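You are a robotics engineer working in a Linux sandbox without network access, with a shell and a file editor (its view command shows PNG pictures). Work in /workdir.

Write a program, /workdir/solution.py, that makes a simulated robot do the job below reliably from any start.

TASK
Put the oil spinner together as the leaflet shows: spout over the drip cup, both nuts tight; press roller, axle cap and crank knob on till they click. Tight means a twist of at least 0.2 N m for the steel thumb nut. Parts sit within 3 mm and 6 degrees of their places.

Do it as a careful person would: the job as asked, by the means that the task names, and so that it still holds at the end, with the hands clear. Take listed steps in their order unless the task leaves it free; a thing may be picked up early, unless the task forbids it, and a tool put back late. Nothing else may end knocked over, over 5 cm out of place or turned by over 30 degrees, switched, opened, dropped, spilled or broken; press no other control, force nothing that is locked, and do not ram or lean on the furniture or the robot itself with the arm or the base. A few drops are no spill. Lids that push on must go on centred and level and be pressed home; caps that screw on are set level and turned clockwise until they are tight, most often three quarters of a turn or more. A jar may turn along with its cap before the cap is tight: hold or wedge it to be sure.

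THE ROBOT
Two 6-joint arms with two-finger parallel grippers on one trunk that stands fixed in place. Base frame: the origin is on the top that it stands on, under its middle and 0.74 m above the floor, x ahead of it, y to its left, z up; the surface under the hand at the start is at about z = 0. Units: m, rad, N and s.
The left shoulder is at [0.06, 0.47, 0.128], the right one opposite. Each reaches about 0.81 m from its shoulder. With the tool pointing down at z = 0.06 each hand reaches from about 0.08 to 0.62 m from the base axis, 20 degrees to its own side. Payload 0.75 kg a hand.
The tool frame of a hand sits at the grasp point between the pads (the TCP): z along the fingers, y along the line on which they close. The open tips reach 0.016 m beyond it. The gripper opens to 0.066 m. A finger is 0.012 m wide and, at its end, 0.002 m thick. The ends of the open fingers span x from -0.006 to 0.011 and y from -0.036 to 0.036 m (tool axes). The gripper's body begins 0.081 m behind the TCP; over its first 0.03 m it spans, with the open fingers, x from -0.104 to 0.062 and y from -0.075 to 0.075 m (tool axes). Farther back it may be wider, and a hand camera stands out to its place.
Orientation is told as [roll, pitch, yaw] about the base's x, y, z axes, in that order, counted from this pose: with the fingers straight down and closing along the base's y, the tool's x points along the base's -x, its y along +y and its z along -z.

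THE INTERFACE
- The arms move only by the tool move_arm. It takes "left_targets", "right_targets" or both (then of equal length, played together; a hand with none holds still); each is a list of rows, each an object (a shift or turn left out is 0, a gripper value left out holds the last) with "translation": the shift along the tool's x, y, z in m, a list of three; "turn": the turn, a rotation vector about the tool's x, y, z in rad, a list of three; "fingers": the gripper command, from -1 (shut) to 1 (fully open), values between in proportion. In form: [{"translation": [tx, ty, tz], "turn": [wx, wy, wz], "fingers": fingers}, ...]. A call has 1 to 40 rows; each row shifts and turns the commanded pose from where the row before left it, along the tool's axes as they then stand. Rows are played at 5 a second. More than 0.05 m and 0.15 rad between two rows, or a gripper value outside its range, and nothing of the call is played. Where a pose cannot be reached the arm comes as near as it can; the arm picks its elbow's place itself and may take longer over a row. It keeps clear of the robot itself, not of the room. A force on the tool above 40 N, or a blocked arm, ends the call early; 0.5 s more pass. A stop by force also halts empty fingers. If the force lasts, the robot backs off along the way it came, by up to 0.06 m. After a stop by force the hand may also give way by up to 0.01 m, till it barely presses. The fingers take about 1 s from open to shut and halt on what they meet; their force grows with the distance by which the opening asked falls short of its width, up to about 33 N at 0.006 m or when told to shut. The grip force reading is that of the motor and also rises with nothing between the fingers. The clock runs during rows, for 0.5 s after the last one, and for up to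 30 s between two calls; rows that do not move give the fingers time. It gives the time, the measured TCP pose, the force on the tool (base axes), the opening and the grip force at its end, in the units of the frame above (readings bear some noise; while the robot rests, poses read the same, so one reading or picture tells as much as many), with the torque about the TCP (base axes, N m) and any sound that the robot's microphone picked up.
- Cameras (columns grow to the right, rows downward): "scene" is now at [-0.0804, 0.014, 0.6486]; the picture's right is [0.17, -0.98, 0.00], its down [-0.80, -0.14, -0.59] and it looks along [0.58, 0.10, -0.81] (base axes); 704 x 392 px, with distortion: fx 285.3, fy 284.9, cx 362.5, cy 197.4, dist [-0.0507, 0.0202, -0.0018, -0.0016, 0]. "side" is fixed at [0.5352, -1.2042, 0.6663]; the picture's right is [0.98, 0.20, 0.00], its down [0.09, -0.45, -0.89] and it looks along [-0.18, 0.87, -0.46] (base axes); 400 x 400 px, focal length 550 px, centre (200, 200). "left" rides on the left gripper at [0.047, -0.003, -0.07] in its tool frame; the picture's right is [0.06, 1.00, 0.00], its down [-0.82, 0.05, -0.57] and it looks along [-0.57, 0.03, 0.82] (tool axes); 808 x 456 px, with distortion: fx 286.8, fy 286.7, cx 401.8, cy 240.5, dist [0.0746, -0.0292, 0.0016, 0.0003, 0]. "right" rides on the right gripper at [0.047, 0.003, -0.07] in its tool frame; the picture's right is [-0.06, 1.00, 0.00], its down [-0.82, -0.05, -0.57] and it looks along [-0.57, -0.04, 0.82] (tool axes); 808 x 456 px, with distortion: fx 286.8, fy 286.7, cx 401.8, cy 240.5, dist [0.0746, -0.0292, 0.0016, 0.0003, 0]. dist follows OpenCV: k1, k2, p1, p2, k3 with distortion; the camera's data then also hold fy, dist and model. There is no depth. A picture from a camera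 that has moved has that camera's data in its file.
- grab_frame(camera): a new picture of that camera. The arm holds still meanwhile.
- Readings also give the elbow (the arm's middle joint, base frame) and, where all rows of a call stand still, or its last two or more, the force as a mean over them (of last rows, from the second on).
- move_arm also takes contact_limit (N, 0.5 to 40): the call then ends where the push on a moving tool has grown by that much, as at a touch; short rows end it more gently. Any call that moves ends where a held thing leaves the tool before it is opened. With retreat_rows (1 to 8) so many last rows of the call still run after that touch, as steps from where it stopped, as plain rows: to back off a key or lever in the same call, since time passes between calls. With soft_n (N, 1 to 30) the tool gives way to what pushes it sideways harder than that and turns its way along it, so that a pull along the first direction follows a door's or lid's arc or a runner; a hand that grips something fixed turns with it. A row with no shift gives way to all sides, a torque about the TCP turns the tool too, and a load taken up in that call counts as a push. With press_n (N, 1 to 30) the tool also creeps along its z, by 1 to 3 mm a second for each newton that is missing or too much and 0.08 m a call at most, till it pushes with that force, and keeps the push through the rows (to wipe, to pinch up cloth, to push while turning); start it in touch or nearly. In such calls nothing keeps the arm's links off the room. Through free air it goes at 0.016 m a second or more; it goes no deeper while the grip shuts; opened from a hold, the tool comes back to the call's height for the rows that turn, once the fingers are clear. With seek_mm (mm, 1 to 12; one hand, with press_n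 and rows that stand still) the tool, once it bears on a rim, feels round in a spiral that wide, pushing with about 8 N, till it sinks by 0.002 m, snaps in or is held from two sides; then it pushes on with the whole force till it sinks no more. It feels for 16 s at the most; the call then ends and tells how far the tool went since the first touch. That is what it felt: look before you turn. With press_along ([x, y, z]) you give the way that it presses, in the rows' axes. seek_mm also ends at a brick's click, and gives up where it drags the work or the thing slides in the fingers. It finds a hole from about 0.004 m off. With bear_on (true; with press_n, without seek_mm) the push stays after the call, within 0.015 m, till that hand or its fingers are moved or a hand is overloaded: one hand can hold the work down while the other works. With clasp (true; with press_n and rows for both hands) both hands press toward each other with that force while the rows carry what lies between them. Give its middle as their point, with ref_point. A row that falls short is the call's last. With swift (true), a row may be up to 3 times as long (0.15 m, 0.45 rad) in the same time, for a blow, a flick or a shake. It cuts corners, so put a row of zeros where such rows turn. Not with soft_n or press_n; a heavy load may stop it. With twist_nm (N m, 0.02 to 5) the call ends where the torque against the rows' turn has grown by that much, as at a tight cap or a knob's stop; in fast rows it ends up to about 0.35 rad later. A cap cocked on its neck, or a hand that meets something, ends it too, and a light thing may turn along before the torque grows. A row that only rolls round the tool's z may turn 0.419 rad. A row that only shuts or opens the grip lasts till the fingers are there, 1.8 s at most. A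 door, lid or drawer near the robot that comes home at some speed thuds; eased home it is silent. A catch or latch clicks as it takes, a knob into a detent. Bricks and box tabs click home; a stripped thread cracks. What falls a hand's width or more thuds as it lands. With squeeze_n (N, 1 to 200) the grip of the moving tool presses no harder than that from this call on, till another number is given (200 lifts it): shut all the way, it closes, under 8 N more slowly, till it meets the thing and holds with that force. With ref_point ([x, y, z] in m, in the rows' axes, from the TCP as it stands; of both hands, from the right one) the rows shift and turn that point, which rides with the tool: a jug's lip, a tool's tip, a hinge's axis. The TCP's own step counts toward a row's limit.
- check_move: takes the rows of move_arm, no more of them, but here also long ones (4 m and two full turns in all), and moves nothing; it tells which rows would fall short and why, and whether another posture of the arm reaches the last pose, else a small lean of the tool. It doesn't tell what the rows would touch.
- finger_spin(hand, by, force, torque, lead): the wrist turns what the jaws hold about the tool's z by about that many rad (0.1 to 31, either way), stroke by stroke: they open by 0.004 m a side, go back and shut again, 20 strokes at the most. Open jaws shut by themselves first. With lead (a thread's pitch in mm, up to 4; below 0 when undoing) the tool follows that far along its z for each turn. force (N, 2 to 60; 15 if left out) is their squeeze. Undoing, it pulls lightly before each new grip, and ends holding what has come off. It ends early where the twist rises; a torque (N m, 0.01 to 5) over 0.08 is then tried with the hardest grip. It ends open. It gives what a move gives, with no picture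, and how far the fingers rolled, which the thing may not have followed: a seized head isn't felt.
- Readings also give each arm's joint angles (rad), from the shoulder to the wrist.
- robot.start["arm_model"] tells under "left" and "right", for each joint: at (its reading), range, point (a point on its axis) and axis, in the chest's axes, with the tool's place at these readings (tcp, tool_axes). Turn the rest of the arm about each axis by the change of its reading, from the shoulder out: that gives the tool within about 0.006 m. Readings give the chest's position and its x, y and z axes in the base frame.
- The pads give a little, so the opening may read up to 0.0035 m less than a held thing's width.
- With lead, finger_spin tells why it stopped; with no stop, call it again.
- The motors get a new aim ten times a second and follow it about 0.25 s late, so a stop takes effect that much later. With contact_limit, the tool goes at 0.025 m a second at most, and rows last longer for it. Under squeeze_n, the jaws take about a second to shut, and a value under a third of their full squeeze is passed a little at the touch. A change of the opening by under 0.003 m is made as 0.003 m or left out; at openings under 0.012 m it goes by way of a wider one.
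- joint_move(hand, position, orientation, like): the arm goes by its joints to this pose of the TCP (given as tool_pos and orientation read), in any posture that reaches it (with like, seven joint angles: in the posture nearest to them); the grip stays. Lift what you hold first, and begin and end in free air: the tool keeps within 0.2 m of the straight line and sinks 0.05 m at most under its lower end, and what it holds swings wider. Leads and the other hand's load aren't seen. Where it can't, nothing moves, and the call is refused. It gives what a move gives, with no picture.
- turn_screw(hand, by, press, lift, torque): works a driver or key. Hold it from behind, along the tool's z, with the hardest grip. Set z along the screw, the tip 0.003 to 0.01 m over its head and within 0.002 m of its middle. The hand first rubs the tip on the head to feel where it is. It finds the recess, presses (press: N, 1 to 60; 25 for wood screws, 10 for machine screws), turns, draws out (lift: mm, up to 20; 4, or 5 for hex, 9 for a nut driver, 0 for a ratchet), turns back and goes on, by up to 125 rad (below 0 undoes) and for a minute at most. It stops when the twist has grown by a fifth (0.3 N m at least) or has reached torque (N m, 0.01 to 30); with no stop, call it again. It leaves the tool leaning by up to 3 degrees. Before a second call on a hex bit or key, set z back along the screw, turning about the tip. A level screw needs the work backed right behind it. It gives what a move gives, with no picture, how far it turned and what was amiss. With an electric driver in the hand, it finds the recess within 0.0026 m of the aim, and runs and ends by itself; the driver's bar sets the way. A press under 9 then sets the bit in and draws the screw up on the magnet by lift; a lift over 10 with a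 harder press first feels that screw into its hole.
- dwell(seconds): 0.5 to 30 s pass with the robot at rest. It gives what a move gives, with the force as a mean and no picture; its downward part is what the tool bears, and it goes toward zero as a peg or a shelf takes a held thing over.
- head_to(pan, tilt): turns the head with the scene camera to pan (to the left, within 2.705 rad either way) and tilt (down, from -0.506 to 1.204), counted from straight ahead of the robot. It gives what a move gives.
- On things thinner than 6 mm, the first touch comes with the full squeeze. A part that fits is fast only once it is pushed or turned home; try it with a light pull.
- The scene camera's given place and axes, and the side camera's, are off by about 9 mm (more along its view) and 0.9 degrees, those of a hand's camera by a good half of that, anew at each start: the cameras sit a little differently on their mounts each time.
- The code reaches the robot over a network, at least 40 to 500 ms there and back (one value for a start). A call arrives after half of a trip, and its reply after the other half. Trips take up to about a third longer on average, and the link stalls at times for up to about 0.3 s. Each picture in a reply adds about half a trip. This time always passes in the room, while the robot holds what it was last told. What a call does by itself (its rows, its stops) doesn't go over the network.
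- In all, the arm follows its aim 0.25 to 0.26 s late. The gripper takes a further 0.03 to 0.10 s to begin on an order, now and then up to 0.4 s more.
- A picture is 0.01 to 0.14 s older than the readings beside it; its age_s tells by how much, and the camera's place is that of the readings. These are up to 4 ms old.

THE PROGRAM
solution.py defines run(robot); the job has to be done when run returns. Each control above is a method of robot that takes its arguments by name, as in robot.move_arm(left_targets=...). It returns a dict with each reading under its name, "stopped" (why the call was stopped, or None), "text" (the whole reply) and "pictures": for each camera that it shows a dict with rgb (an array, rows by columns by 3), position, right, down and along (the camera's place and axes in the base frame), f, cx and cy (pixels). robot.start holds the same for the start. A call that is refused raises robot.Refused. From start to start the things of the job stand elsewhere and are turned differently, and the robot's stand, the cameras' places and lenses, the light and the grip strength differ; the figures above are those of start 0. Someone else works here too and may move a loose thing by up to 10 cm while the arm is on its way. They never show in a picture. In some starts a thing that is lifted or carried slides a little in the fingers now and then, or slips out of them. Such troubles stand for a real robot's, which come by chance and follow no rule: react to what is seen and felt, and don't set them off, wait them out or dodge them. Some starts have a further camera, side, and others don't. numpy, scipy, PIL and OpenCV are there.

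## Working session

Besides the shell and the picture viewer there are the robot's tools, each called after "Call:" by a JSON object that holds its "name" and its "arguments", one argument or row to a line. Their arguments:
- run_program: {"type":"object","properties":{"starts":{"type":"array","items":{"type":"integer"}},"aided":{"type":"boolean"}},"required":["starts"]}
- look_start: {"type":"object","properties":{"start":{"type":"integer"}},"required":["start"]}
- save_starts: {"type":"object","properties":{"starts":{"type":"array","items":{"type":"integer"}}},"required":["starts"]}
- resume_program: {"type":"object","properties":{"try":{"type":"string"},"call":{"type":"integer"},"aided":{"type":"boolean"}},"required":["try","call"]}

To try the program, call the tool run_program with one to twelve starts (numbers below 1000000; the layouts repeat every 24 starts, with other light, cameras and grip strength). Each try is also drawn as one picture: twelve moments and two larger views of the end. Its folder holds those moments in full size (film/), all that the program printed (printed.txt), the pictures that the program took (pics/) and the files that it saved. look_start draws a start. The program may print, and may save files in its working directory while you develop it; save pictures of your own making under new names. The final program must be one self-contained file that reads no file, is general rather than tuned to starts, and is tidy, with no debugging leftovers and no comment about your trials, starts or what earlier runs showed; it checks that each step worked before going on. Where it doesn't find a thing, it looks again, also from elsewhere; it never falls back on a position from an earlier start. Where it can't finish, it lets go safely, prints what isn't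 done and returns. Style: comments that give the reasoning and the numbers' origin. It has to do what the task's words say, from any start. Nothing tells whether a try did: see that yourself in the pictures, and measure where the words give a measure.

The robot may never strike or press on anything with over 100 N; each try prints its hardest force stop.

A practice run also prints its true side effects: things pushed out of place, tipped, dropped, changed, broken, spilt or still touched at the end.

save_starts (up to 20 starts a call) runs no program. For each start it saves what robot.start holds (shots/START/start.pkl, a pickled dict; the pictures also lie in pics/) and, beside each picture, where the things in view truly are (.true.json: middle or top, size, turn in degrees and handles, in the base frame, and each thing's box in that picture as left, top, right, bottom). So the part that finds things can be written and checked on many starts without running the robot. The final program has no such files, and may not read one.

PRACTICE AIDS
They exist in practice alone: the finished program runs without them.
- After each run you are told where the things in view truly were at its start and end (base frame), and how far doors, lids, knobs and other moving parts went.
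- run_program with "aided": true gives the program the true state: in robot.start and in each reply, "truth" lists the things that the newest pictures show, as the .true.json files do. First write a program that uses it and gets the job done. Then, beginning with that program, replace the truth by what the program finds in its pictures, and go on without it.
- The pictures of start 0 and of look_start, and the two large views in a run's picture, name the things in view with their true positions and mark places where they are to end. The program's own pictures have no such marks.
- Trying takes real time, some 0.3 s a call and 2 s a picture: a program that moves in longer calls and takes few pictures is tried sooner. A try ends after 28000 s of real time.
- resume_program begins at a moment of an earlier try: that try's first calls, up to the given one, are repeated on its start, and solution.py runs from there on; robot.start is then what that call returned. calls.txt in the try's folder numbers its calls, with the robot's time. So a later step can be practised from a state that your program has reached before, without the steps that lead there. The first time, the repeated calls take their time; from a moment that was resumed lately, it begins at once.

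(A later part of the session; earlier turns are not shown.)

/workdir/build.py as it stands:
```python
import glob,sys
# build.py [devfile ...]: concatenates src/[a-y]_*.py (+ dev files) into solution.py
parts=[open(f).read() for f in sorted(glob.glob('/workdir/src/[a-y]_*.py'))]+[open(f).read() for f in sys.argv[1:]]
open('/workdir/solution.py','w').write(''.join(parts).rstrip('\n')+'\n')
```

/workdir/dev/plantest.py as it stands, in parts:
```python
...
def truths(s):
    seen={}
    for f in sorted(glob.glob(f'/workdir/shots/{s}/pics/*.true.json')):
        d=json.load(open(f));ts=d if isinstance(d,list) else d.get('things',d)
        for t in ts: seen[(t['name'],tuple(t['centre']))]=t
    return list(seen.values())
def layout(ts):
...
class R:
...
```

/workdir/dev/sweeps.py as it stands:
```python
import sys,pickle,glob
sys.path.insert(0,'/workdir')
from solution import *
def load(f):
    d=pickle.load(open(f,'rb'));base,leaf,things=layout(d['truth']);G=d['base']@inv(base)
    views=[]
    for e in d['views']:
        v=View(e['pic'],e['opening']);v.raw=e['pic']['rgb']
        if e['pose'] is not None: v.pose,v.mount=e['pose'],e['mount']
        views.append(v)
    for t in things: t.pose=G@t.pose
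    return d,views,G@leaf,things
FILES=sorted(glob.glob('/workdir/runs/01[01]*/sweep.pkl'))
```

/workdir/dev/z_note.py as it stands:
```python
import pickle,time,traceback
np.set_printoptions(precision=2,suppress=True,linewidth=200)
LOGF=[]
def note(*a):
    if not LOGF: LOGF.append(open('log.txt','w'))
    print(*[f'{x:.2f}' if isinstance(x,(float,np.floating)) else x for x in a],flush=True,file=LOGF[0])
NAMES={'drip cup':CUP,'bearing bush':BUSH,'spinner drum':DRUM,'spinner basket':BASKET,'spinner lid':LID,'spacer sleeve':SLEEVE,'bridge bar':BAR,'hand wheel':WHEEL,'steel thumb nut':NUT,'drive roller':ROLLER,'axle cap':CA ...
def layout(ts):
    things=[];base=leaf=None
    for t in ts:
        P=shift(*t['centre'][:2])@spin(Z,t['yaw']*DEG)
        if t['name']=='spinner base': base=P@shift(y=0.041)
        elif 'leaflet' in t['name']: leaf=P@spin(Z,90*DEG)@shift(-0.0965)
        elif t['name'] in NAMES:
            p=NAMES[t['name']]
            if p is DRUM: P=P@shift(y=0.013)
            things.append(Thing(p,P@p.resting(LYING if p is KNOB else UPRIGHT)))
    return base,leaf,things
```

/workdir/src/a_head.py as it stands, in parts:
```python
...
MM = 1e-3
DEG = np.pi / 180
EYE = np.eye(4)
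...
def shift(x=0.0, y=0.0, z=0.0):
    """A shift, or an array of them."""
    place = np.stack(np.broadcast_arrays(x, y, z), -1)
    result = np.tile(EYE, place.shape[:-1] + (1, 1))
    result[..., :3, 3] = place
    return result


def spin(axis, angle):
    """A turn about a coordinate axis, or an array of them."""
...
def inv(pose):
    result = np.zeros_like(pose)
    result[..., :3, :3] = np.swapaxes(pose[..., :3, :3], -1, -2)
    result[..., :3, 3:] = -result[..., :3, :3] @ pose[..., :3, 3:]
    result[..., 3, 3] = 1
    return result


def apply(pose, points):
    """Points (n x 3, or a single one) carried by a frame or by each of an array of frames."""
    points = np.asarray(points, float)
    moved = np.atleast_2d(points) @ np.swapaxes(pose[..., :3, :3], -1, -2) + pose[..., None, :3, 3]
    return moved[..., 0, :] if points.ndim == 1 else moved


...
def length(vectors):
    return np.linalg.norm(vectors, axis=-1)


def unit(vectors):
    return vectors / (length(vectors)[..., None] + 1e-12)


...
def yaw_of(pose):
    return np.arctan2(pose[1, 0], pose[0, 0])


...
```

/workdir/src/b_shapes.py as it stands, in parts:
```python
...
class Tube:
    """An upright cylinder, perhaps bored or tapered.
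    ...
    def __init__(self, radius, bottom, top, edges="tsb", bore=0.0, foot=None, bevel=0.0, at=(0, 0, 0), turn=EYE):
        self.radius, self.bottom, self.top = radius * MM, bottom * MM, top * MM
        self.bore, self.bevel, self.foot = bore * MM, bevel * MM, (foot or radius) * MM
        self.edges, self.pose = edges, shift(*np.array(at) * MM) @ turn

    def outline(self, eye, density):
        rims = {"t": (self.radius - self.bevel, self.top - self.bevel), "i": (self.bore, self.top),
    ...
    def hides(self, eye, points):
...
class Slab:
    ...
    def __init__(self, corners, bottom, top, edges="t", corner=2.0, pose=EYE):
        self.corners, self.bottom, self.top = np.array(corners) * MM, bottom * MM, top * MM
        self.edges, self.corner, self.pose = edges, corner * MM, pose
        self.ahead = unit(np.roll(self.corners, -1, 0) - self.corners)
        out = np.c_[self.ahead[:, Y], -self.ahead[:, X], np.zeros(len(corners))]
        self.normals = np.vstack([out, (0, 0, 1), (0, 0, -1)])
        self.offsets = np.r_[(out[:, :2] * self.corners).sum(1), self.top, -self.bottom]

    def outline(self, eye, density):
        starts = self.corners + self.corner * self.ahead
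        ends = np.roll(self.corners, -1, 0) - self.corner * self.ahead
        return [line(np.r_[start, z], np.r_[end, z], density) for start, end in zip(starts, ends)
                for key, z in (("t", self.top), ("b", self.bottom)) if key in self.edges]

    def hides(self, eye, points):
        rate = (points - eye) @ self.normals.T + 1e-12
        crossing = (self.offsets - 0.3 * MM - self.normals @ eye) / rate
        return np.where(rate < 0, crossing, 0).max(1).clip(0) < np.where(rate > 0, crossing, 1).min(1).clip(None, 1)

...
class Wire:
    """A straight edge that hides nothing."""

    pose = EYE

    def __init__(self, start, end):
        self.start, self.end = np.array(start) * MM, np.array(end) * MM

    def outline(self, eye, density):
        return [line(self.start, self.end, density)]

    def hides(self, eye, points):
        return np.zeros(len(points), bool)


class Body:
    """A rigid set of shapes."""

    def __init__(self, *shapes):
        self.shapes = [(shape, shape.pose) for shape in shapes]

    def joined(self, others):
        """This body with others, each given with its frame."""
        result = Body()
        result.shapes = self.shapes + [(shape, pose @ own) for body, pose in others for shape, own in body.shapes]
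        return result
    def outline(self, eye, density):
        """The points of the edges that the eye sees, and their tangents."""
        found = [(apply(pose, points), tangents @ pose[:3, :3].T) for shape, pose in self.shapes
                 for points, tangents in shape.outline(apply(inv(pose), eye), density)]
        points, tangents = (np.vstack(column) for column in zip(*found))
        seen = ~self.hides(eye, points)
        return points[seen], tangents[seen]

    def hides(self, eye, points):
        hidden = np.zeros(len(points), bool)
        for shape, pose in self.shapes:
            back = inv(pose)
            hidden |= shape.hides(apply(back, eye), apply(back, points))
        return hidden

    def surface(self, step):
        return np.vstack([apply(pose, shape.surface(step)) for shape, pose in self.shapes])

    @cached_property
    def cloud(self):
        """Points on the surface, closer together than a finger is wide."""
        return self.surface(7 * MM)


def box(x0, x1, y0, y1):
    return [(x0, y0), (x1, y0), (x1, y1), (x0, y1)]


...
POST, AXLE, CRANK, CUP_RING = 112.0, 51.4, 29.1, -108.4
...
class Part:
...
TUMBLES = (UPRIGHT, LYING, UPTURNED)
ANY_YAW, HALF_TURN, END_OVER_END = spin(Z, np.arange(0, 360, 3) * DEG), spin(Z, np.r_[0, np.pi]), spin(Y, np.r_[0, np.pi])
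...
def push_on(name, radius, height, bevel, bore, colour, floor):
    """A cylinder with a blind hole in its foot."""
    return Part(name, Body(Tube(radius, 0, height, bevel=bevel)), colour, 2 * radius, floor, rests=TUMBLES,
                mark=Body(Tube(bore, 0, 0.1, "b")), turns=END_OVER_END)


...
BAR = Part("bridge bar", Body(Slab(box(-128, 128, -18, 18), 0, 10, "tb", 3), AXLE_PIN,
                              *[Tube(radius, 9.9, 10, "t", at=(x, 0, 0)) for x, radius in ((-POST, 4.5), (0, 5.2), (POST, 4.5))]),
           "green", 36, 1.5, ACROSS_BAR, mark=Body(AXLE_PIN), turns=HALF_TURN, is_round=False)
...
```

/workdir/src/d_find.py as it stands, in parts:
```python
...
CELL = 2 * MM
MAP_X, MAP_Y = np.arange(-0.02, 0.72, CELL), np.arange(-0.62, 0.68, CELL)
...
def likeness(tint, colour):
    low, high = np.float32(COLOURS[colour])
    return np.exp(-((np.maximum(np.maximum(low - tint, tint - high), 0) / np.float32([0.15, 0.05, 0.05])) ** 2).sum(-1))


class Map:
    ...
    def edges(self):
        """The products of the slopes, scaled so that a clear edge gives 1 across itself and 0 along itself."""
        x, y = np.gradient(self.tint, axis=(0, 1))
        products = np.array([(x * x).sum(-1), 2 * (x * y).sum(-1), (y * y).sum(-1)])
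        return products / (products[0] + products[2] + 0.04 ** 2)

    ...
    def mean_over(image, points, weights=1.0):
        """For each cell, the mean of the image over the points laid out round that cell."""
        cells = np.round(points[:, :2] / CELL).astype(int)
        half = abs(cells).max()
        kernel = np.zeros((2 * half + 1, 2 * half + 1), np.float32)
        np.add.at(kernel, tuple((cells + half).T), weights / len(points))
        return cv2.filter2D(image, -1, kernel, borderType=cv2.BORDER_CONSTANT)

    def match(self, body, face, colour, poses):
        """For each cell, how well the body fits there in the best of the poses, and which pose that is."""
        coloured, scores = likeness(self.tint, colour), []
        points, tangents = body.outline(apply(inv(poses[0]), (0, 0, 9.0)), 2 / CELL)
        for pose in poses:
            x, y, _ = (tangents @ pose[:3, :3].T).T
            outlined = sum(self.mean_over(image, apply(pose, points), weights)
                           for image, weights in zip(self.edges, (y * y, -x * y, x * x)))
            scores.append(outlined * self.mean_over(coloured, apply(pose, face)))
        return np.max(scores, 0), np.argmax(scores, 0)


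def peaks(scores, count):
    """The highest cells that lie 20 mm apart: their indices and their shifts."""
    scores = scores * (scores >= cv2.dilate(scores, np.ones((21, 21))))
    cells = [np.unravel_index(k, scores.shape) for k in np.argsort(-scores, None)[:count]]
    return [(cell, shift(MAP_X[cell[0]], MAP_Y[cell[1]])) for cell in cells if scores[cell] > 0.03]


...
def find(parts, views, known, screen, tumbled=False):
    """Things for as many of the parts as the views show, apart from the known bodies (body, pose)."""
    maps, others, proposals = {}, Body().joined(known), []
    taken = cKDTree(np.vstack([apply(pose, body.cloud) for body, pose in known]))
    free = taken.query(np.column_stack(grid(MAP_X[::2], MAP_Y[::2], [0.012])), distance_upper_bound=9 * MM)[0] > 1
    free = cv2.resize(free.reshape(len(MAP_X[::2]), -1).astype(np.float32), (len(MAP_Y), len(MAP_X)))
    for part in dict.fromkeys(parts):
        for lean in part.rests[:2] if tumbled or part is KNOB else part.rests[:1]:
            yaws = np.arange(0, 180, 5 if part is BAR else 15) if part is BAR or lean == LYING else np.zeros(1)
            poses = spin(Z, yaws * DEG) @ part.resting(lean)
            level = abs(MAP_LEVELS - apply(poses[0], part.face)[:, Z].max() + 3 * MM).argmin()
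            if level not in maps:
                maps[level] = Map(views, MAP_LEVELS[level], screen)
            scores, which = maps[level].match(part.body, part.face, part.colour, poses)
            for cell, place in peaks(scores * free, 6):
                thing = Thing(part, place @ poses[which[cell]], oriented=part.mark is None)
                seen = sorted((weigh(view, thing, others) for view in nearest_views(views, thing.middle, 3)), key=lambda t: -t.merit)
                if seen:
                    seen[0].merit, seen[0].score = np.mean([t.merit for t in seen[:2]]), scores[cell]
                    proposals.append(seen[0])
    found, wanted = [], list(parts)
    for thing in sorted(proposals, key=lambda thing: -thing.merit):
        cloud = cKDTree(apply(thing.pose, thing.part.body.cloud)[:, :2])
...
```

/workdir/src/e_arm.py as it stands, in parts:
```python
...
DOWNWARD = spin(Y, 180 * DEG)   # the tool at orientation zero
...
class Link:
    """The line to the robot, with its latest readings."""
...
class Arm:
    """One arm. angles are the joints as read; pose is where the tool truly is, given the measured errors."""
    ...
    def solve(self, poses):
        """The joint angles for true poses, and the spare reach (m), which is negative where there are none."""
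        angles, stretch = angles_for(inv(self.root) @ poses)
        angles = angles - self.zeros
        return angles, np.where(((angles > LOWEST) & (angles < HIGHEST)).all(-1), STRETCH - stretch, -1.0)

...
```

View /tmp/m1.png

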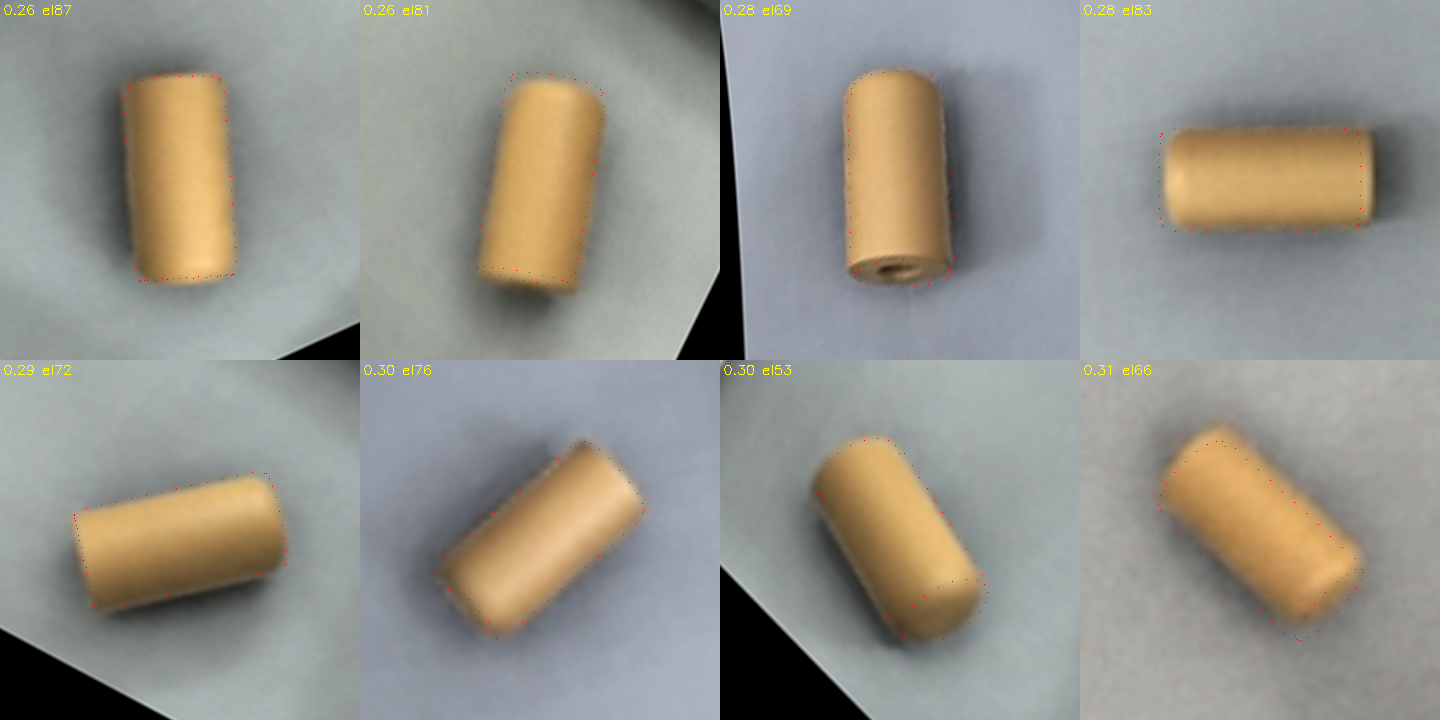

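View /tmp/m.png

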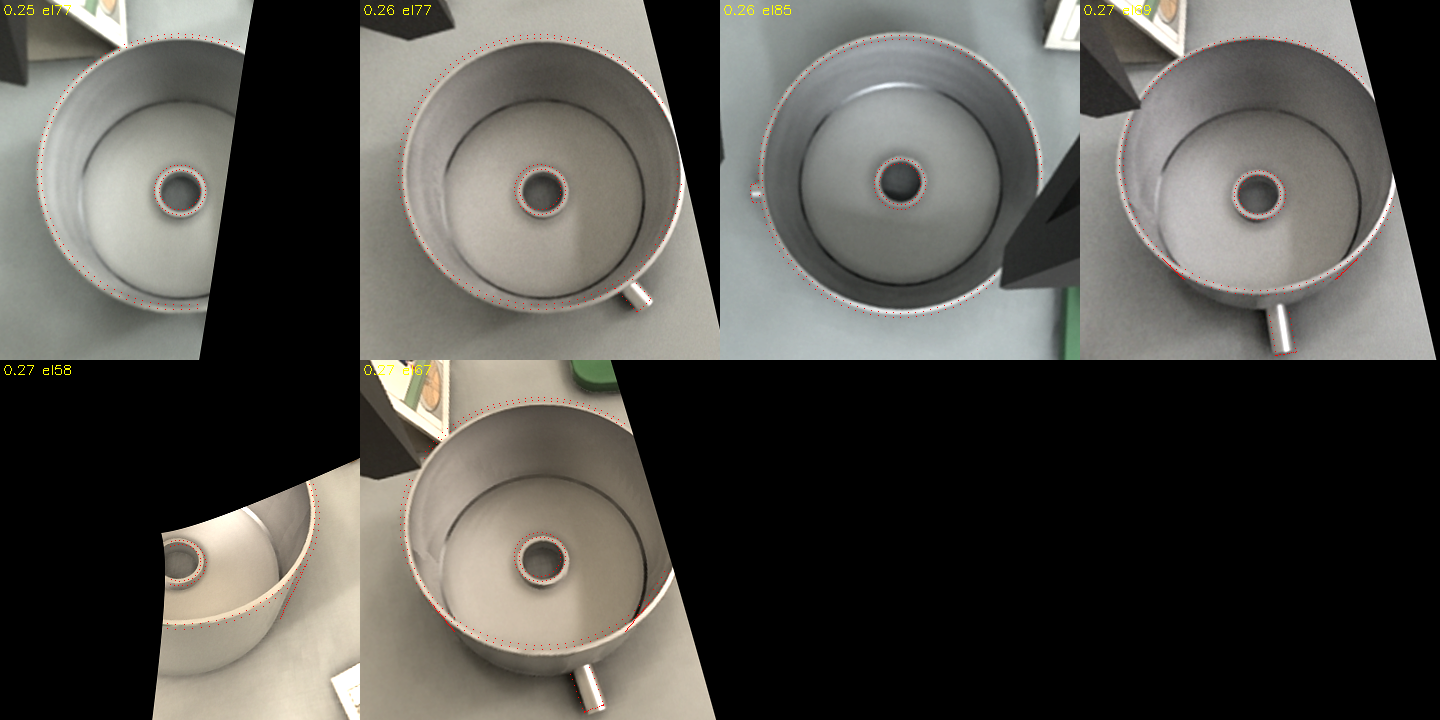

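```bash
cd /workdir; python - <<'E'
s=open('src/b_shapes.py').read()
s=s.replace('''        self.edges, self.pose = edges, shift(*np.array(at) * MM) @ turn
''','''        self.edges, self.pose = edges, shift(*np.array(at) * MM) @ turn
        self.ball = np.array([0, 0, (top + bottom) / 2, np.hypot(radius, (top - bottom) / 2)]) * MM
''')
s=s.replace('''        self.offsets = np.r_[(out[:, :2] * self.corners).sum(1), self.top, -self.bottom]
''','''        self.offsets = np.r_[(out[:, :2] * self.corners).sum(1), self.top, -self.bottom]
        middle = self.corners.mean(0)
        self.ball = np.r_[middle, self.top, length(self.corners - middle).max() + self.top - self.bottom]
''')
s=s.replace('''    pose = EYE

    def __init__(self, start, end):''','''    pose, ball = EYE, np.zeros(4)

    def __init__(self, start, end):''')
s=s.replace('''    """A rigid set of shapes."""
''','''    """A rigid set of shapes. Each has a frame, and a ball (middle and radius) that encloses it."""
''')
s=s.replace('''        found = [(apply(pose, points), tangents @ pose[:3, :3].T) for shape, pose in self.shapes
                 for points, tangents in shape.outline(apply(inv(pose), eye), density)]
''','''        found = [(apply(pose, points), tangents @ pose[:3, :3].T)
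                 for (shape, pose), own_eye in zip(self.shapes, apply(self.backs, eye))
                 for points, tangents in shape.outline(own_eye, density)]
''')
s=s.replace('''        hidden = np.zeros(len(points), bool)
        for shape, pose in self.shapes:
            back = inv(pose)
            hidden |= shape.hides(apply(back, eye), apply(back, points))
        return hidden
''','''        hidden = np.zeros(len(points), bool)
        if self.shapes and len(points):
            to_balls = self.balls[:, :3] - eye
            in_line = unit(points - eye) @ to_balls.T > np.sqrt(abs(length(to_balls) ** 2 - self.balls[:, 3] ** 2))
            in_line |= length(to_balls) < self.balls[:, 3]
            for k in np.flatnonzero(in_line.any(0)):
                some, back = in_line[:, k], self.backs[k]
                hidden[some] |= self.shapes[k][0].hides(apply(back, eye), apply(back, points[some]))
        return hidden

    @cached_property
    def backs(self):
        return inv(np.array([pose for _, pose in self.shapes]))

    @cached_property
    def balls(self):
        return np.array([[*pose[:3, :3] @ shape.ball[:3] + pose[:3, 3], shape.ball[3]] for shape, pose in self.shapes])
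''')
s=s.replace('''    """A cylinder with a blind hole in its foot."""
    return Part(name, Body(Tube(radius, 0, height, bevel=bevel)), colour, 2 * radius, floor, rests=TUMBLES,
                mark=Body(Tube(bore, 0, 0.1, "b")), turns=END_OVER_END)
''','''    """A cylinder with a blind hole in its foot. The hood round the mark keeps grazing views of it from counting."""
    return Part(name, Body(Tube(radius, 0, height, bevel=bevel)), colour, 2 * radius, floor, rests=TUMBLES,
                mark=Body(Tube(bore, 0, 0.1, "b"), Tube(40, -3, 0, "", bore + 4.5)), turns=END_OVER_END)
''')
open('src/b_shapes.py','w').write(s)
E
python build.py dev/z_note.py; python -m cProfile -s cumtime dev/findtest.py 2 | head -60 | cut -c1-150
```

```text
/011_start11 32.4s 14
  drip cup       merit 0.42 score 0.87 err [ 0.19 -1.37 -0.04]
  bearing bush   merit 0.57 score 0.84 err [-0.73 -0.3   0.08] | rival 0.30 s0.81 thumb nut
  drum           merit 0.79 score 0.60 err [ 1.59 -0.43  0.38] lead [2.28 0.13] ang 41.0 axis 1.00 | rival 0.12 s0.31 hand wheel
  basket         merit 0.77 score 0.82 err [-0.11  0.19  1.45]
  lid            merit 0.59 score 0.62 err [ 1.36 -0.11  0.88] | rival 0.20 s0.33 drum
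  spacer sleeve  merit 0.76 score 0.78 err [-0.89 -0.11 -0.15] | rival 0.21 s0.59 drum
  spacer sleeve  merit 0.69 score 0.76 err [ 0.44  0.45 -0.06] | rival 0.21 s0.59 drum
  bridge bar     merit 0.76 score 0.72 err [-0.   -1.2  -0.26] lead [ 48.67 -87.38] ang 0.4 axis 1.00 | rival 0.43 s0.32 bridge bar
  hand wheel     merit 0.62 score 0.59 err [ 0.47 -1.57 -1.29] lead [47.   24.27] ang 0.0 axis 1.00
  thumb nut      merit 0.62 score 0.95 err [-0.13  0.14 -0.15] | rival 0.38 s0.66 axle cap
  thumb nut      merit 0.55 score 0.94 err [-1.26  0.82 -0.11] | rival 0.38 s0.66 axle cap
  drive roller   merit 0.92 score 0.90 err [-0.82  0.87 -0.05] lead [  0.  -29.2] ang 43.0 axis 1.00
  axle cap       merit 0.55 score 0.94 err [-0.28  1.06 -0.05] lead [  0.  -11.2] ang 164.0 axis 1.00 | rival 0.39 s0.77 bearing bush
  crank knob     merit 0.68 score 0.56 err [ 0.44 -0.05  0.02] lead [19.59 14.39] ang 180.0 axis -1.00 | rival 0.11 s0.38 [ 0.25 -0.59]
  orient 8.3s
         5115642 function calls (5091262 primitive calls) in 43.754 seconds

   Ordered by: cumulative time

   ncalls  tottime  percall  cumtime  percall filename:lineno(function)
    516/1    0.016    0.000   43.757   43.757 {built-in method builtins.exec}
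        1    0.006    0.006   43.757   43.757 findtest.py:1(<module>)
        1    0.078    0.078   32.392   32.392 solution.py:653(find)
       13    0.043    0.003   17.031    1.310 solution.py:593(match)
      236    0.028    0.000   15.392    0.065 solution.py:584(mean_over)
      236   15.318    0.065   15.318    0.065 {filter2D}
      870    0.106    0.000   12.040    0.014 {built-in method builtins.sum}
      206    0.052    0.000   12.005    0.058 solution.py:618(weigh)
      236    0.012    0.000   11.509    0.049 solution.py:599(<genexpr>)
     2385    0.252    0.000   10.238    0.004 solution.py:437(outline)
28056/20013    0.048    0.000    9.633    0.000 {built-in method builtins.sorted}
      228    0.003    0.000    9.587    0.042 solution.py:669(<genexpr>)
        6    0.085    0.014    8.220    1.370 solution.py:634(orient)
      206    0.330    0.002    6.621    0.032 solution.py:488(fit)
     2604    0.204    0.000    5.517    0.002 solution.py:228(outline)
        4    0.632    0.158    4.301    1.075 solution.py:561(__init__)
     5291    0.744    0.000    4.156    0.001 solution.py:237(hides)
      206    0.166    0.001    3.899    0.019 solution.py:464(best_motion)
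     4247    0.874    0.000    3.618    0.001 solution.py:411(shows)
       71    0.009    0.000    3.392    0.048 __init__.py:1(<module>)
     4057    0.360    0.000    2.653    0.001 solution.py:139(outline)
    12023    1.826    0.000    2.509    0.000 solution.py:401(project)
    89505    0.230    0.000    2.223    0.000 solution.py:86(length)
    89505    0.954    0.000    1.968    0.000 _linalg.py:2623(norm)
    56356    1.376    0.000    1.914    0.000 solution.py:74(apply)
      227    1.897    0.008    1.897    0.008 {GaussianBlur}
     7692    0.683    0.000    1.845    0.000 solution.py:153(hides)
  613/589    0.006    0.000    1.833    0.003 functools.py:1009(__get__)
        1    0.001    0.001    1.829    1.829 sweeps.py:4(load)
   135256    1.788    0.000    1.788    0.000 {method 'reduce' of 'numpy.ufunc' objects}
       25    0.773    0.031    1.765    0.071 solution.py:382(__init__)
   126287    0.203    0.000    1.559    0.000 fromnumeric.py:51(_wrapfunc)
     6085    1.479    0.000    1.479    0.000 {remap}
       24    1.280    0.053    1.425    0.059 solution.py:393(tint)
     6614    0.129    0.000    1.288    0.000 solution.py:120(line)
    629/1    0.009    0.000    1.279    1.279 <frozen importlib._bootstrap>:1349(_find_and_load)
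    627/1    0.006    0.000    1.279    1.279 <frozen importlib._bootstrap>:1304(_find_and_load_unlocked)
    600/1    0.005    0.000    1.279    1.279 <frozen importlib._bootstrap>:911(_load_unlocked)
    490/1    0.003    0.000    1.278    1.278 <frozen importlib._bootstrap_external>:1017(exec_module)
```

```bash
cd /workdir; python - <<'E'
s=open('src/b_shapes.py').read()
s=s.replace('Tube(40, -3, 0, "", bore + 4.5)','Tube(40, -3, 3, "", bore + 4.5)')
open('src/b_shapes.py','w').write(s)
s=open('src/d_find.py').read()
a=s.index('    def match(self');b=s.index('def peaks')
s=s[:a]+'''    def filled(self, face, colour, poses):
        """For each cell, how much of the face has the colour in the best of the poses, and which pose that is."""
        coloured = likeness(self.tint, colour)
        scores = [self.mean_over(coloured, apply(pose, face)) for pose in poses]
        return np.max(scores, 0), np.argmax(scores, 0)

    def outlined(self, body):
        """For each cell, how much of the upright body's outline lies along edges."""
        points, tangents = body.outline(np.array([0, 0, 9.0]), 2 / CELL)
        x, y, _ = tangents.T
        return sum(self.mean_over(image, points, weights) for image, weights in zip(self.edges, (y * y, -x * y, x * x)))


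'''+s[b:]
s=s.replace('''    return [(cell, shift(MAP_X[cell[0]], MAP_Y[cell[1]])) for cell in cells if scores[cell] > 0.03]''','''    return [(cell, shift(MAP_X[cell[0]], MAP_Y[cell[1]])) for cell in cells if scores[cell] > max(0.6 * scores.max(), 0.1)]''')
s=s.replace('''    """The highest cells that lie 20 mm apart: their indices and their shifts."""
    scores = scores * (scores >= cv2.dilate(scores, np.ones((21, 21))))''','''    """The highest cells that lie 20 mm apart, if they come near the best: their indices and their shifts."""
    scores = cv2.GaussianBlur(scores, (0, 0), 1)
    scores = scores * (scores >= cv2.dilate(scores, np.ones((21, 21))))''')
s=s.replace('''            scores, which = maps[level].match(part.body, part.face, part.colour, poses)
''','''            scores, which = maps[level].filled(part.face, part.colour, poses)
            if len(poses) == 1:
                scores *= maps[level].outlined(part.body)
''')
s=s.replace("np.arange(0, 180, 5 if part is BAR else 15)","np.arange(0, 180, 7.5 if part is BAR else 20)")
s=s.replace("peaks(scores * free, 6)","peaks(scores * free, 5)")
open('src/d_find.py','w').write(s)
E
python build.py dev/z_note.py; (python dev/findtest.py 0 1 2 3 > /tmp/o1 &  python dev/findtest.py 4 5 6 7 > /tmp/o2; wait); cat /tmp/o1 /tmp/o2 | awk '/^\/|^s\/|MISSING|knob|drum  |orient|nut  |bush  |cap  /' | cut -c1-130
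```

```text
s/010_start0 13.8s 14
  bearing bush   merit 0.57 score 0.88 err [ 1.12 -1.24  0.03] | rival 0.29 s0.79 thumb nut
  drum           merit 0.80 score 0.47 err [ 1.13  0.62 -0.31] lead [3.35 3.14] ang 10.3 axis 1.00 | rival 0.16 s0.35 [ 0.56 -0.05
  thumb nut      merit 0.76 score 0.91 err [ 0.9  -1.07 -0.09] | rival 0.49 s0.76 bearing bush
  thumb nut      merit 0.80 score 0.88 err [ 1.25  0.57 -0.11] | rival 0.49 s0.76 bearing bush
  axle cap       merit 0.70 score 0.97 err [ 1.15  0.43 -0.02] lead [  0.  -40.5] ang 173.7 axis 1.00 | rival 0.36 s0.57 bearing b
  crank knob     merit 0.68 score 0.93 err [-0.68  0.53 -0.12] lead [0.73 0.  ] ang 180.0 axis -1.00 | rival 0.15 s0.95 [ 0.17 -0.
  orient 5.2s
/011_start10 15.4s 14
  bearing bush   merit 0.67 score 0.90 err [-0.28  0.77 -0.06] | rival 0.24 s0.73 thumb nut
  drum           merit 0.81 score 0.49 err [ 1.46 -0.26  0.26] lead [13.97 -8.74] ang 1.7 axis 1.00 | rival 0.13 s0.29 [ 0.52 -0.1
  thumb nut      merit 0.66 score 0.84 err [-0.22 -0.55 -0.01] | rival 0.40 s0.63 drum
  thumb nut      merit 0.77 score 0.94 err [-0.92  2.16  0.08] | rival 0.40 s0.63 drum
  axle cap       merit 0.73 score 0.94 err [-0.48  2.85 -0.01] lead [  0.   -45.03] ang 28.3 axis 1.00 | rival 0.32 s0.49 thumb nu
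  crank knob     merit 0.73 score 0.92 err [ 3.61  1.12 -0.05] lead [8.57 0.  ] ang 179.3 axis -1.00 | rival 0.18 s0.66 crank knob
  orient 7.1s
/011_start11 13.7s 14
  bearing bush   merit 0.57 score 0.84 err [-0.73 -0.3   0.08] | rival 0.30 s0.81 thumb nut
  drum           merit 0.79 score 0.60 err [ 1.59 -0.43  0.38] lead [2.28 0.13] ang 41.0 axis 1.00 | rival 0.07 s0.34 drip cup
  thumb nut      merit 0.62 score 0.95 err [-0.13  0.14 -0.15] | rival 0.38 s0.66 axle cap
  thumb nut      merit 0.55 score 0.94 err [-1.26  0.82 -0.11] | rival 0.38 s0.66 axle cap
  axle cap       merit 0.55 score 0.94 err [-0.28  1.06 -0.05] lead [  0.  -11.2] ang 164.0 axis 1.00 | rival 0.41 s0.73 bearing b
  crank knob     merit 0.71 score 0.97 err [0.33 0.08 0.01] lead [4.75 0.  ] ang 180.0 axis -1.00 | rival 0.10 s0.97 [ 0.25 -0.59]
  orient 6.4s
s/011_start3 14.0s 14
  bearing bush   merit 0.49 score 0.88 err [-0.22 -0.55  0.02] | rival 0.32 s0.83 thumb nut
  drum           merit 0.70 score 0.47 err [-0.84  1.07 -0.36] lead [4.51 2.76] ang 2.0 axis 1.00 | rival 0.16 s0.33 [ 0.57 -0.17]
  thumb nut      merit 0.68 score 0.93 err [-0.52  0.03 -0.12] | rival 0.31 s0.65 axle cap
  thumb nut      merit 0.72 score 0.95 err [ 1.2   0.23 -0.17] | rival 0.31 s0.65 axle cap
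  axle cap       merit 0.62 score 0.95 err [ 0.73  0.34 -0.01] lead [  0.   -41.28] ang 31.0 axis 1.00 | rival 0.28 s0.53 thumb nu
  crank knob     merit 0.69 score 0.99 err [-0.13  0.46  0.1 ] lead [7.71 0.  ] ang 179.5 axis -1.00 | rival 0.07 s0.89 [0.09 0.12
  orient 6.0s
s/011_start4 16.1s 14
  bearing bush   merit 0.66 score 0.90 err [0.27 0.13 0.  ] | rival 0.32 s0.43 axle cap
  drum           merit 0.77 score 0.48 err [-0.3   1.42  0.55] lead [ 4.89 -2.15] ang 2.1 axis 1.00 | rival 0.11 s0.34 bridge bar
  thumb nut      merit 0.70 score 0.85 err [ 0.1   1.3  -0.09] | rival 0.49 s0.73 axle cap
  thumb nut      merit 0.63 score 0.83 err [-0.79 -0.43  0.  ] | rival 0.49 s0.73 axle cap
  axle cap       merit 0.66 score 0.89 err [0.1  0.04 0.03] lead [ 0.   -1.75] ang 25.9 axis 1.00 | rival 0.28 s0.68 bearing bush
  crank knob     merit 0.69 score 0.92 err [ 1.05  0.57 -0.05] lead [1.5 0. ] ang 180.0 axis 1.00 | rival 0.03 s0.76 [0.2  0.39]
  orient 4.0s
s/011_start6 15.3s 14
  bearing bush   merit 0.55 score 0.87 err [ 1.32 -0.42 -0.02] | rival 0.32 s0.84 thumb nut
  drum           merit 0.78 score 0.46 err [-1.16  1.43  0.01] lead [15.47 -8.36] ang 0.1 axis 1.00 | rival 0.15 s0.32 [0.58 0.38]
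  thumb nut      merit 0.73 score 0.94 err [-1.1   0.4  -0.15] | rival 0.42 s0.79 bearing bush
  thumb nut      merit 0.70 score 0.95 err [-0.77 -0.08 -0.16] | rival 0.42 s0.79 bearing bush
  axle cap       merit 0.51 score 0.88 err [ 1.58  2.72 -0.09] lead [  0.   -16.81] ang 150.9 axis 1.00 | rival 0.36 s0.61 thumb n
  crank knob     merit 0.84 score 0.96 err [-0.75  0.82  0.02] lead [20.03  0.  ] ang 0.5 axis 1.00 | rival 0.05 s0.74 [0.22 0.39]
  orient 6.9s
s/011_start7 14.8s 14
  bearing bush   merit 0.67 score 0.89 err [ 1.11 -0.65  0.02] | rival 0.29 s0.52 axle cap
  drum           merit 0.87 score 0.44 err [-1.62  1.86 -0.59] lead [24.01 -6.84] ang 1.0 axis 1.00 | rival 0.18 s0.32 [ 0.56 -0.0
  thumb nut      merit 0.65 score 0.94 err [ 1.51 -1.95 -0.14] | rival 0.43 s0.92 bearing bush
  thumb nut      merit 0.63 score 0.93 err [ 3.09  1.55 -0.11] | rival 0.43 s0.92 bearing bush
  axle cap       merit 0.69 score 0.95 err [0.26 0.28 0.02] lead [  0.   -37.33] ang 6.0 axis 1.00 | rival 0.33 s0.60 bearing bush
  crank knob     merit 0.78 score 0.86 err [-2.32 -0.35  0.01] lead [14.07  0.  ] ang 0.1 axis 1.00 | rival 0.06 s0.94 basket
  orient 6.8s
s/011_start9 14.9s 14
  bearing bush   merit 0.68 score 0.90 err [0.09 1.19 0.03] | rival 0.32 s0.81 thumb nut
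  drum           merit 0.76 score 0.47 err [ 1.5  -0.08 -0.1 ] lead [ 3.37 -2.25] ang 22.2 axis 1.00 | rival 0.09 s0.31 crank knob
  thumb nut      merit 0.74 score 0.93 err [ 1.5  -0.82 -0.08] | rival 0.39 s0.75 drum
  thumb nut      merit 0.78 score 0.92 err [ 0.89  0.04 -0.07] | rival 0.39 s0.75 drum
  axle cap       merit 0.61 score 0.94 err [ 0.31 -0.05  0.  ] lead [  0.  -13.9] ang 9.8 axis 1.00 | rival 0.35 s0.64 bearing bus
  crank knob     merit 0.65 score 0.87 err [ 1.82  0.64 -0.04] lead [7.46 0.  ] ang 179.6 axis -1.00 | rival 0.04 s0.98 [0.11 0.25
  orient 6.2s
```

```bash
cd /workdir; grep -h -A14 "move drive roller\|move axle cap\|move crank knob" runs/020_start0/log.txt | grep -v "^      \[" | cut -c1-170 | head -5; grep -h "settled\|^down\|^pressed\|>>\|^move\|  T " runs/020_start0/log.txt | cut -c1-200 | tail -48; grep -il "side effect\|out of place" runs/*/printed.txt; ls runs/020_start0 | head -20
```

```text
move drive roller right True 30.00
loose drive roller 0.85 109 [ 0.03 -0.01  0.   -0.48  0.78  0.77]
at grasp [ 0.03  0.02  0.1  -0.25  1.51 -0.38]
gripped drive roller 20.60 32.50
grip drive roller 0.76 98 [ 0.   -0.   -0.   -0.08  0.04 -0.18] loose 0.87 [-0.18  1.52  0.11 -0.1   0.01 -0.45]
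move axle cap right True 22.00
      T [ 50.51   1.26 213.  ] tilt 0 yaw -60.00 [0.207, 0.22] B [0.324, 0.034] -88.00
      T [ 50.47   0.26 199.  ] tilt 0 yaw -60.00 [0.192, 0.206] B [0.324, 0.034] -88.00
settled 0.48 5.19
down 0.00 [-0.25  0.08 -0.25 -0.86 -0.01  2.21] [4.1, 8.9, 15.2]
      T [ 50.51   1.26 188.  ] tilt 0 yaw -60.00 [0.182, 0.195] B [0.324, 0.034] -88.00
   >> 490 move_arm heard: snap
pressed 10 [-0.43  0.46 -0.37 -0.34  0.59  1.32] [3.4, 5.0, 18.4] ['stopped', 'text', 'time_s', 'chest position', 'chest axes', 'head pan, tilt', 'heard', 'truth', 'pictures']
      T [ 50.51   1.26 187.  ] tilt 0 yaw -60.00 [0.181, 0.194] B [0.324, 0.034] -88.00
pressed 20 [-1.23  1.87 -0.6  -1.96 -0.58 -1.64] [3.8, 6.3, 24.1] ['stopped', 'text', 'time_s', 'chest position', 'chest axes', 'head pan, tilt', 'truth', 'pictures']
      T [ 50.51   1.26 187.  ] tilt 0 yaw -54.00 [0.181, 0.194] B [0.324, 0.034] -88.00
pressed 30 [-2.09  3.85 -0.63 -2.98 -1.01 -3.23] [2.3, 1.9, 37.7] ['stopped', 'text', 'time_s', 'chest position', 'chest axes', 'head pan, tilt', 'truth', 'pictures']
      T [ 50.51   1.26 187.  ] tilt 0 yaw -52.00 [0.181, 0.194] B [0.324, 0.034] -88.00
   >> 496 move_arm stops so far: 1, the hardest at 40 N | stopped in row 1 (right hand): the force on the tool passed its limit at 40 N (the readings are from after the stop); the commanded pose is no
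   >> 497 move_arm stops so far: 1, the hardest at 40 N
   >> 498 joint_move stops so far: 1, the hardest at 40 N
      T [ 50.51   1.26 187.  ] tilt 0 yaw -52.00 [0.181, 0.194] B [0.324, 0.034] -88.00
move crank knob left True -35.00
   >> 500 move_arm stops so far: 1, the hardest at 40 N
   >> 501 move_arm stops so far: 1, the hardest at 40 N
   >> 503 move_arm stops so far: 1, the hardest at 40 N
   >> 504 move_arm stops so far: 1, the hardest at 40 N
   >> 505 move_arm stops so far: 1, the hardest at 40 N
   >> 506 move_arm stops so far: 1, the hardest at 40 N
   >> 508 move_arm stops so far: 1, the hardest at 40 N
   >> 509 move_arm stops so far: 1, the hardest at 40 N
   >> 510 move_arm stops so far: 1, the hardest at 40 N
      T [ 83.49   0.11 220.  ] tilt 1 yaw 181.00 [0.202, 0.239] B [0.324, 0.034] -88.00
   >> 512 move_arm stops so far: 1, the hardest at 40 N
      T [ 80.56   2.21 205.  ] tilt 2 yaw 182.00 [0.186, 0.223] B [0.324, 0.034] -88.00
   >> 514 move_arm stops so far: 1, the hardest at 40 N
settled 0.34 3.96
   >> 515 move_arm stops so far: 1, the hardest at 40 N
down 5.20 [-0.06  0.27 -0.38 -0.13 -0.06  5.52] [1.8, -1.2, 6.0]
      T [ 80.49   0.22 193.  ] tilt 2 yaw 182.00 [0.175, 0.211] B [0.324, 0.034] -88.00
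   >> 517 move_arm stops so far: 1, the hardest at 40 N
pressed 10 [-0.3  -1.42  0.8   2.06  0.64  0.45] [3.5, 0.1, 14.0] ['stopped', 'text', 'time_s', 'chest position', 'chest axes', 'head pan, tilt', 'stops so far', 'truth', 'pictures']
      T [ 81.49   0.18 188.  ] tilt 3 yaw 183.00 [0.17, 0.207] B [0.324, 0.034] -88.00
   >> 519 move_arm heard: snap | stops so far: 1, the hardest at 40 N
pressed 20 [ 0.53 -3.25  1.78  3.91  1.23 -2.41] [4.8, 0.9, 20.2] ['stopped', 'text', 'time_s', 'chest position', 'chest axes', 'head pan, tilt', 'heard', 'stops so far', 'truth', 'pictures']
      T [ 81.52   1.18 187.  ] tilt 3 yaw 184.00 [0.169, 0.206] B [0.324, 0.034] -88.00
   >> 521 move_arm stops so far: 1, the hardest at 40 N
pressed 30 [ 1.01 -5.22  1.35  7.18  0.35 -4.7 ] [-1.7, 7.7, 28.3] ['stopped', 'text', 'time_s', 'chest position', 'chest axes', 'head pan, tilt', 'stops so far', 'truth', 'pictures']
      T [ 81.52   1.18 187.  ] tilt 3 yaw 186.00 [0.169, 0.206] B [0.324, 0.034] -88.00
   >> 523 move_arm stops so far: 1, the hardest at 40 N
   >> 524 move_arm stops so far: 1, the hardest at 40 N
   >> 525 joint_move stops so far: 1, the hardest at 40 N
      T [ 79.49   0.25 187.  ] tilt 0 yaw 188.00 [0.169, 0.205] B [0.324, 0.034] -88.00
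calls.txt
film
film.png
log.txt
pics
printed.txt
solution.py
state10.pkl
state11.pkl
state12.pkl
state13.pkl
state14.pkl
v0434_000.jpg
v0438_001.jpg
v0441_002.jpg
v0443_003.jpg
v0447_004.jpg
v0449_005.jpg
v0453_006.jpg
v0455_007.jpg
```

```bash
cd /workdir; cat > /tmp/t4.py <<'E'
import sys;sys.path.insert(0,'/workdir/dev')
from plantest import *
for s in range(12):
    link=Link(R(s));arms=[Arm(link,h) for h in('left','right')];base,leaf,things=layout(truths(s))
    txt=f'{s} base {base[:2,3]} yaw {yaw_of(base)/DEG:.0f} sh {arms[0].shoulder[:3,3]}'
    for x in (-POST,POST):
        best=[]
        for t in (0,15,22,30,37,45):
            arcs=[]
            for a in arms:
                P=base@shift(x*MM,0,0.17)@spin(Z,np.arange(0,360,3)*DEG)@spin(Y,-t*DEG)@DOWNWARD@shift(z=-0.0115)
                q,sp=a.solve(P);arcs.append((sp>0).sum()*3)
            best.append(int(max(arcs)))
        txt+=f' | {best}'
    print(txt)
E
python /tmp/t4.py
```

```text
0 base [0.37 0.03] yaw -88 sh [0.06 0.47 0.13] | [333, 330, 330, 288, 261, 246] | [330, 276, 243, 228, 222, 216]
1 base [0.29 0.  ] yaw -90 sh [0.06 0.47 0.13] | [333, 330, 330, 303, 273, 252] | [333, 330, 330, 303, 270, 249]
2 base [0.38 0.05] yaw -90 sh [0.06 0.47 0.13] | [333, 330, 330, 288, 261, 246] | [330, 234, 216, 210, 204, 204]
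3 base [ 0.38 -0.05] yaw -90 sh [0.06 0.47 0.13] | [330, 234, 216, 210, 204, 204] | [333, 330, 330, 288, 261, 246]
4 base [0.28 0.05] yaw -90 sh [0.06 0.47 0.13] | [333, 330, 327, 330, 312, 276] | [333, 330, 321, 270, 249, 237]
5 base [0.26 0.07] yaw -20 sh [0.06 0.47 0.13] | [333, 330, 327, 327, 312, 276] | [333, 189, 189, 189, 189, 189]
6 base [0.38 0.03] yaw -88 sh [0.06 0.47 0.13] | [333, 333, 321, 267, 249, 237] | [333, 261, 234, 219, 213, 210]
7 base [0.25 0.03] yaw 90 sh [0.06 0.47 0.13] | [333, 330, 330, 297, 267, 249] | [333, 327, 327, 327, 306, 273]
8 base [0.38 0.03] yaw -89 sh [0.06 0.47 0.13] | [330, 330, 330, 276, 258, 240] | [333, 258, 234, 222, 216, 210]
9 base [0.44 0.07] yaw -82 sh [0.06 0.47 0.13] | [333, 330, 312, 264, 246, 234] | [0, 57, 105, 129, 138, 147]
10 base [0.38 0.02] yaw 2 sh [0.06 0.47 0.13] | [333, 291, 252, 234, 225, 219] | [0, 0, 42, 93, 111, 123]
11 base [0.32 0.05] yaw -90 sh [0.06 0.47 0.13] | [330, 330, 330, 330, 285, 258] | [333, 333, 273, 243, 237, 225]
```

```bash
cd /workdir; grep -l "stroke" runs/*/log.txt; grep -h "stroke [67]\|turned\|>>\|time_s" $(grep -l "stroke" runs/*/log.txt | tail -1) | cut -c1-700 | tail -22; grep -h ">>" runs/*/log.txt | grep -v "stops so far: [0-9], the hardest at [0-9]* N$" | cut -c1-420 | sed 's/[0-9]\+/N/g' | sort | uniq -c | sort -rn | head -14
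```

```text
runs/018_start0/log.txt
runs/019_start0/log.txt
  turned 5.00 [-0.21, -0.29, 0.07] [-2.9, 2.3, -1.5] [ -0.03   0.16  -0.09   0.01   0.08 286.45]
  turned 5.00 [-0.05, 0.08, 0.09] [1.7, -2.1, 0.0] [ -0.11   0.02   0.14  -0.15  -0.01 286.61]
  turned 5.00 [-0.17, -0.22, 0.03] [-3.6, 2.6, -1.6] [ -0.03   0.04   0.09  -0.08  -0.02 286.57]
  turned 4.99 [0.36, 0.2, 0.05] [3.5, -5.1, 1.7] [ -0.13  -0.01   0.17  -0.15   0.15 285.79]
  turned 4.99 [0.16, -0.01, 0.05] [0.9, -3.2, 1.0] [  0.14  -0.01   0.16  -0.04  -0.13 286.11]
  turned 4.99 [0.5, 0.11, 0.06] [4.0, -4.8, 2.1] [  0.08  -0.     0.04   0.12   0.02 285.86]
stroke 6 miss 0.53 w 24.80 [-0.3, -0.12, 0.0] [-4.5, 4.9, -2.0] z 178.66
  turned 4.98 [0.41, 0.13, 0.08] [6.0, -5.2, 3.0] [  0.08   0.11  -0.05   0.11   0.06 285.48]
stroke 7 miss 0.48 w 24.10 [-0.03, 0.06, -0.06] [-0.2, 0.0, 0.0] z 178.26
   >> 359 move_arm stopped in row 5 (left hand): the torque grew by the amount asked; the commanded pose is now the measured one
  turned 0.47 [0.17, 0.15, -0.15] [4.7, -5.8, 5.4] [-0.01  0.   -0.03  0.07  0.07 26.97]
  turned 4.99 [-0.14, -0.05, 0.0] [1.1, 3.1, -0.5] [ -0.02   0.14  -0.07  -0.06  -0.01 285.95]
  turned 5.00 [-0.21, 0.01, 0.03] [0.5, 3.6, -1.1] [  0.02   0.16  -0.09   0.09   0.17 286.58]
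  turned 5.00 [0.2, -0.24, 0.07] [-5.4, -6.5, -1.7] [  0.01   0.1    0.01  -0.19  -0.   286.48]
  turned 4.99 [0.19, -0.24, 0.07] [-3.7, -6.0, -6.0] [  0.05   0.12  -0.12  -0.16   0.08 286.13]
  turned 5.00 [0.01, -0.09, 0.03] [-2.8, -5.0, -3.3] [  0.07   0.14  -0.14  -0.02   0.14 286.68]
  turned 4.99 [-0.34, 0.13, 0.03] [5.4, 6.2, 0.4] [  0.03   0.18  -0.1   -0.02   0.11 286.17]
stroke 6 miss 0.54 w 24.40 [-0.12, 0.03, 0.0] [-1.0, 0.3, 0.9] z 179.99
  turned 4.99 [-0.03, 0.01, 0.09] [-2.4, -3.4, 0.7] [  0.11   0.03   0.09  -0.05  -0.04 286.19]
stroke 7 miss 0.19 w 24.80 [0.36, -0.15, 0.06] [-5.5, -5.2, -1.2] z 179.18
   >> 426 move_arm stopped in row 6 (right hand): the torque grew by the amount asked; the commanded pose is now the measured one
  turned 0.66 [-0.13, 0.18, -0.17] [3.2, 4.5, 3.4] [-0.06 -0.11  0.17 -0.04 -0.32 37.77]
     24    >> N move_arm right joints allow a turn about the tool's z of: [N.N, -N.N]
     12    >> N move_arm left joints allow a turn about the tool's z of: [N.N, -N.N]
      7    >> N move_arm stopped in row N (right hand): the force on the tool changed by as much as was asked; the commanded pose now lies on the row's line, as far along as the tool got
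      7    >> N move_arm stopped in row N (left hand): the force on the tool changed by as much as was asked; the commanded pose now lies on the row's line, as far along as the tool got
      2    >> N move_arm heard: snap
      1    >> N move_arm stops so far: N, the hardest at N N | stopped in row N (right hand): the force on the tool passed its limit at N N (the readings are from after the stop); the commanded pose is now the measured one
      1    >> N move_arm stops so far: N, the hardest at N N | stopped in row N (left hand): the force on the tool passed its limit at N N (the readings are from after the stop); the commanded pose is now the measured one
      1    >> N move_arm stopped in row N (right hand): the torque grew by the amount asked; the commanded pose is now the measured one
      1    >> N move_arm stopped in row N (left hand): the torque grew by the amount asked; the commanded pose is now the measured one
      1    >> N move_arm right joints allow a turn about the tool's z of: [N.N, -N.N] | the right tool went since the first touch: [N.N, -N.N, -N.N] | stopped in row N (right hand): it sank and bears again, or is held from two sides; the commanded pose is now the measured one
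      1    >> N move_arm right hand out of reach, approached as far as the arm can: row N (row N: the arm would meet the robot's body; short by N.N m and N.N rad)
      1    >> N finger_spin stopped: the force on the tool changed by as much as was asked; the commanded pose is now the measured one | fingers rolled: N.N | strokes: N
      1    >> N finger_spin fingers rolled: N.N | strokes: N | stopped: the arm has no room for the strokes
```

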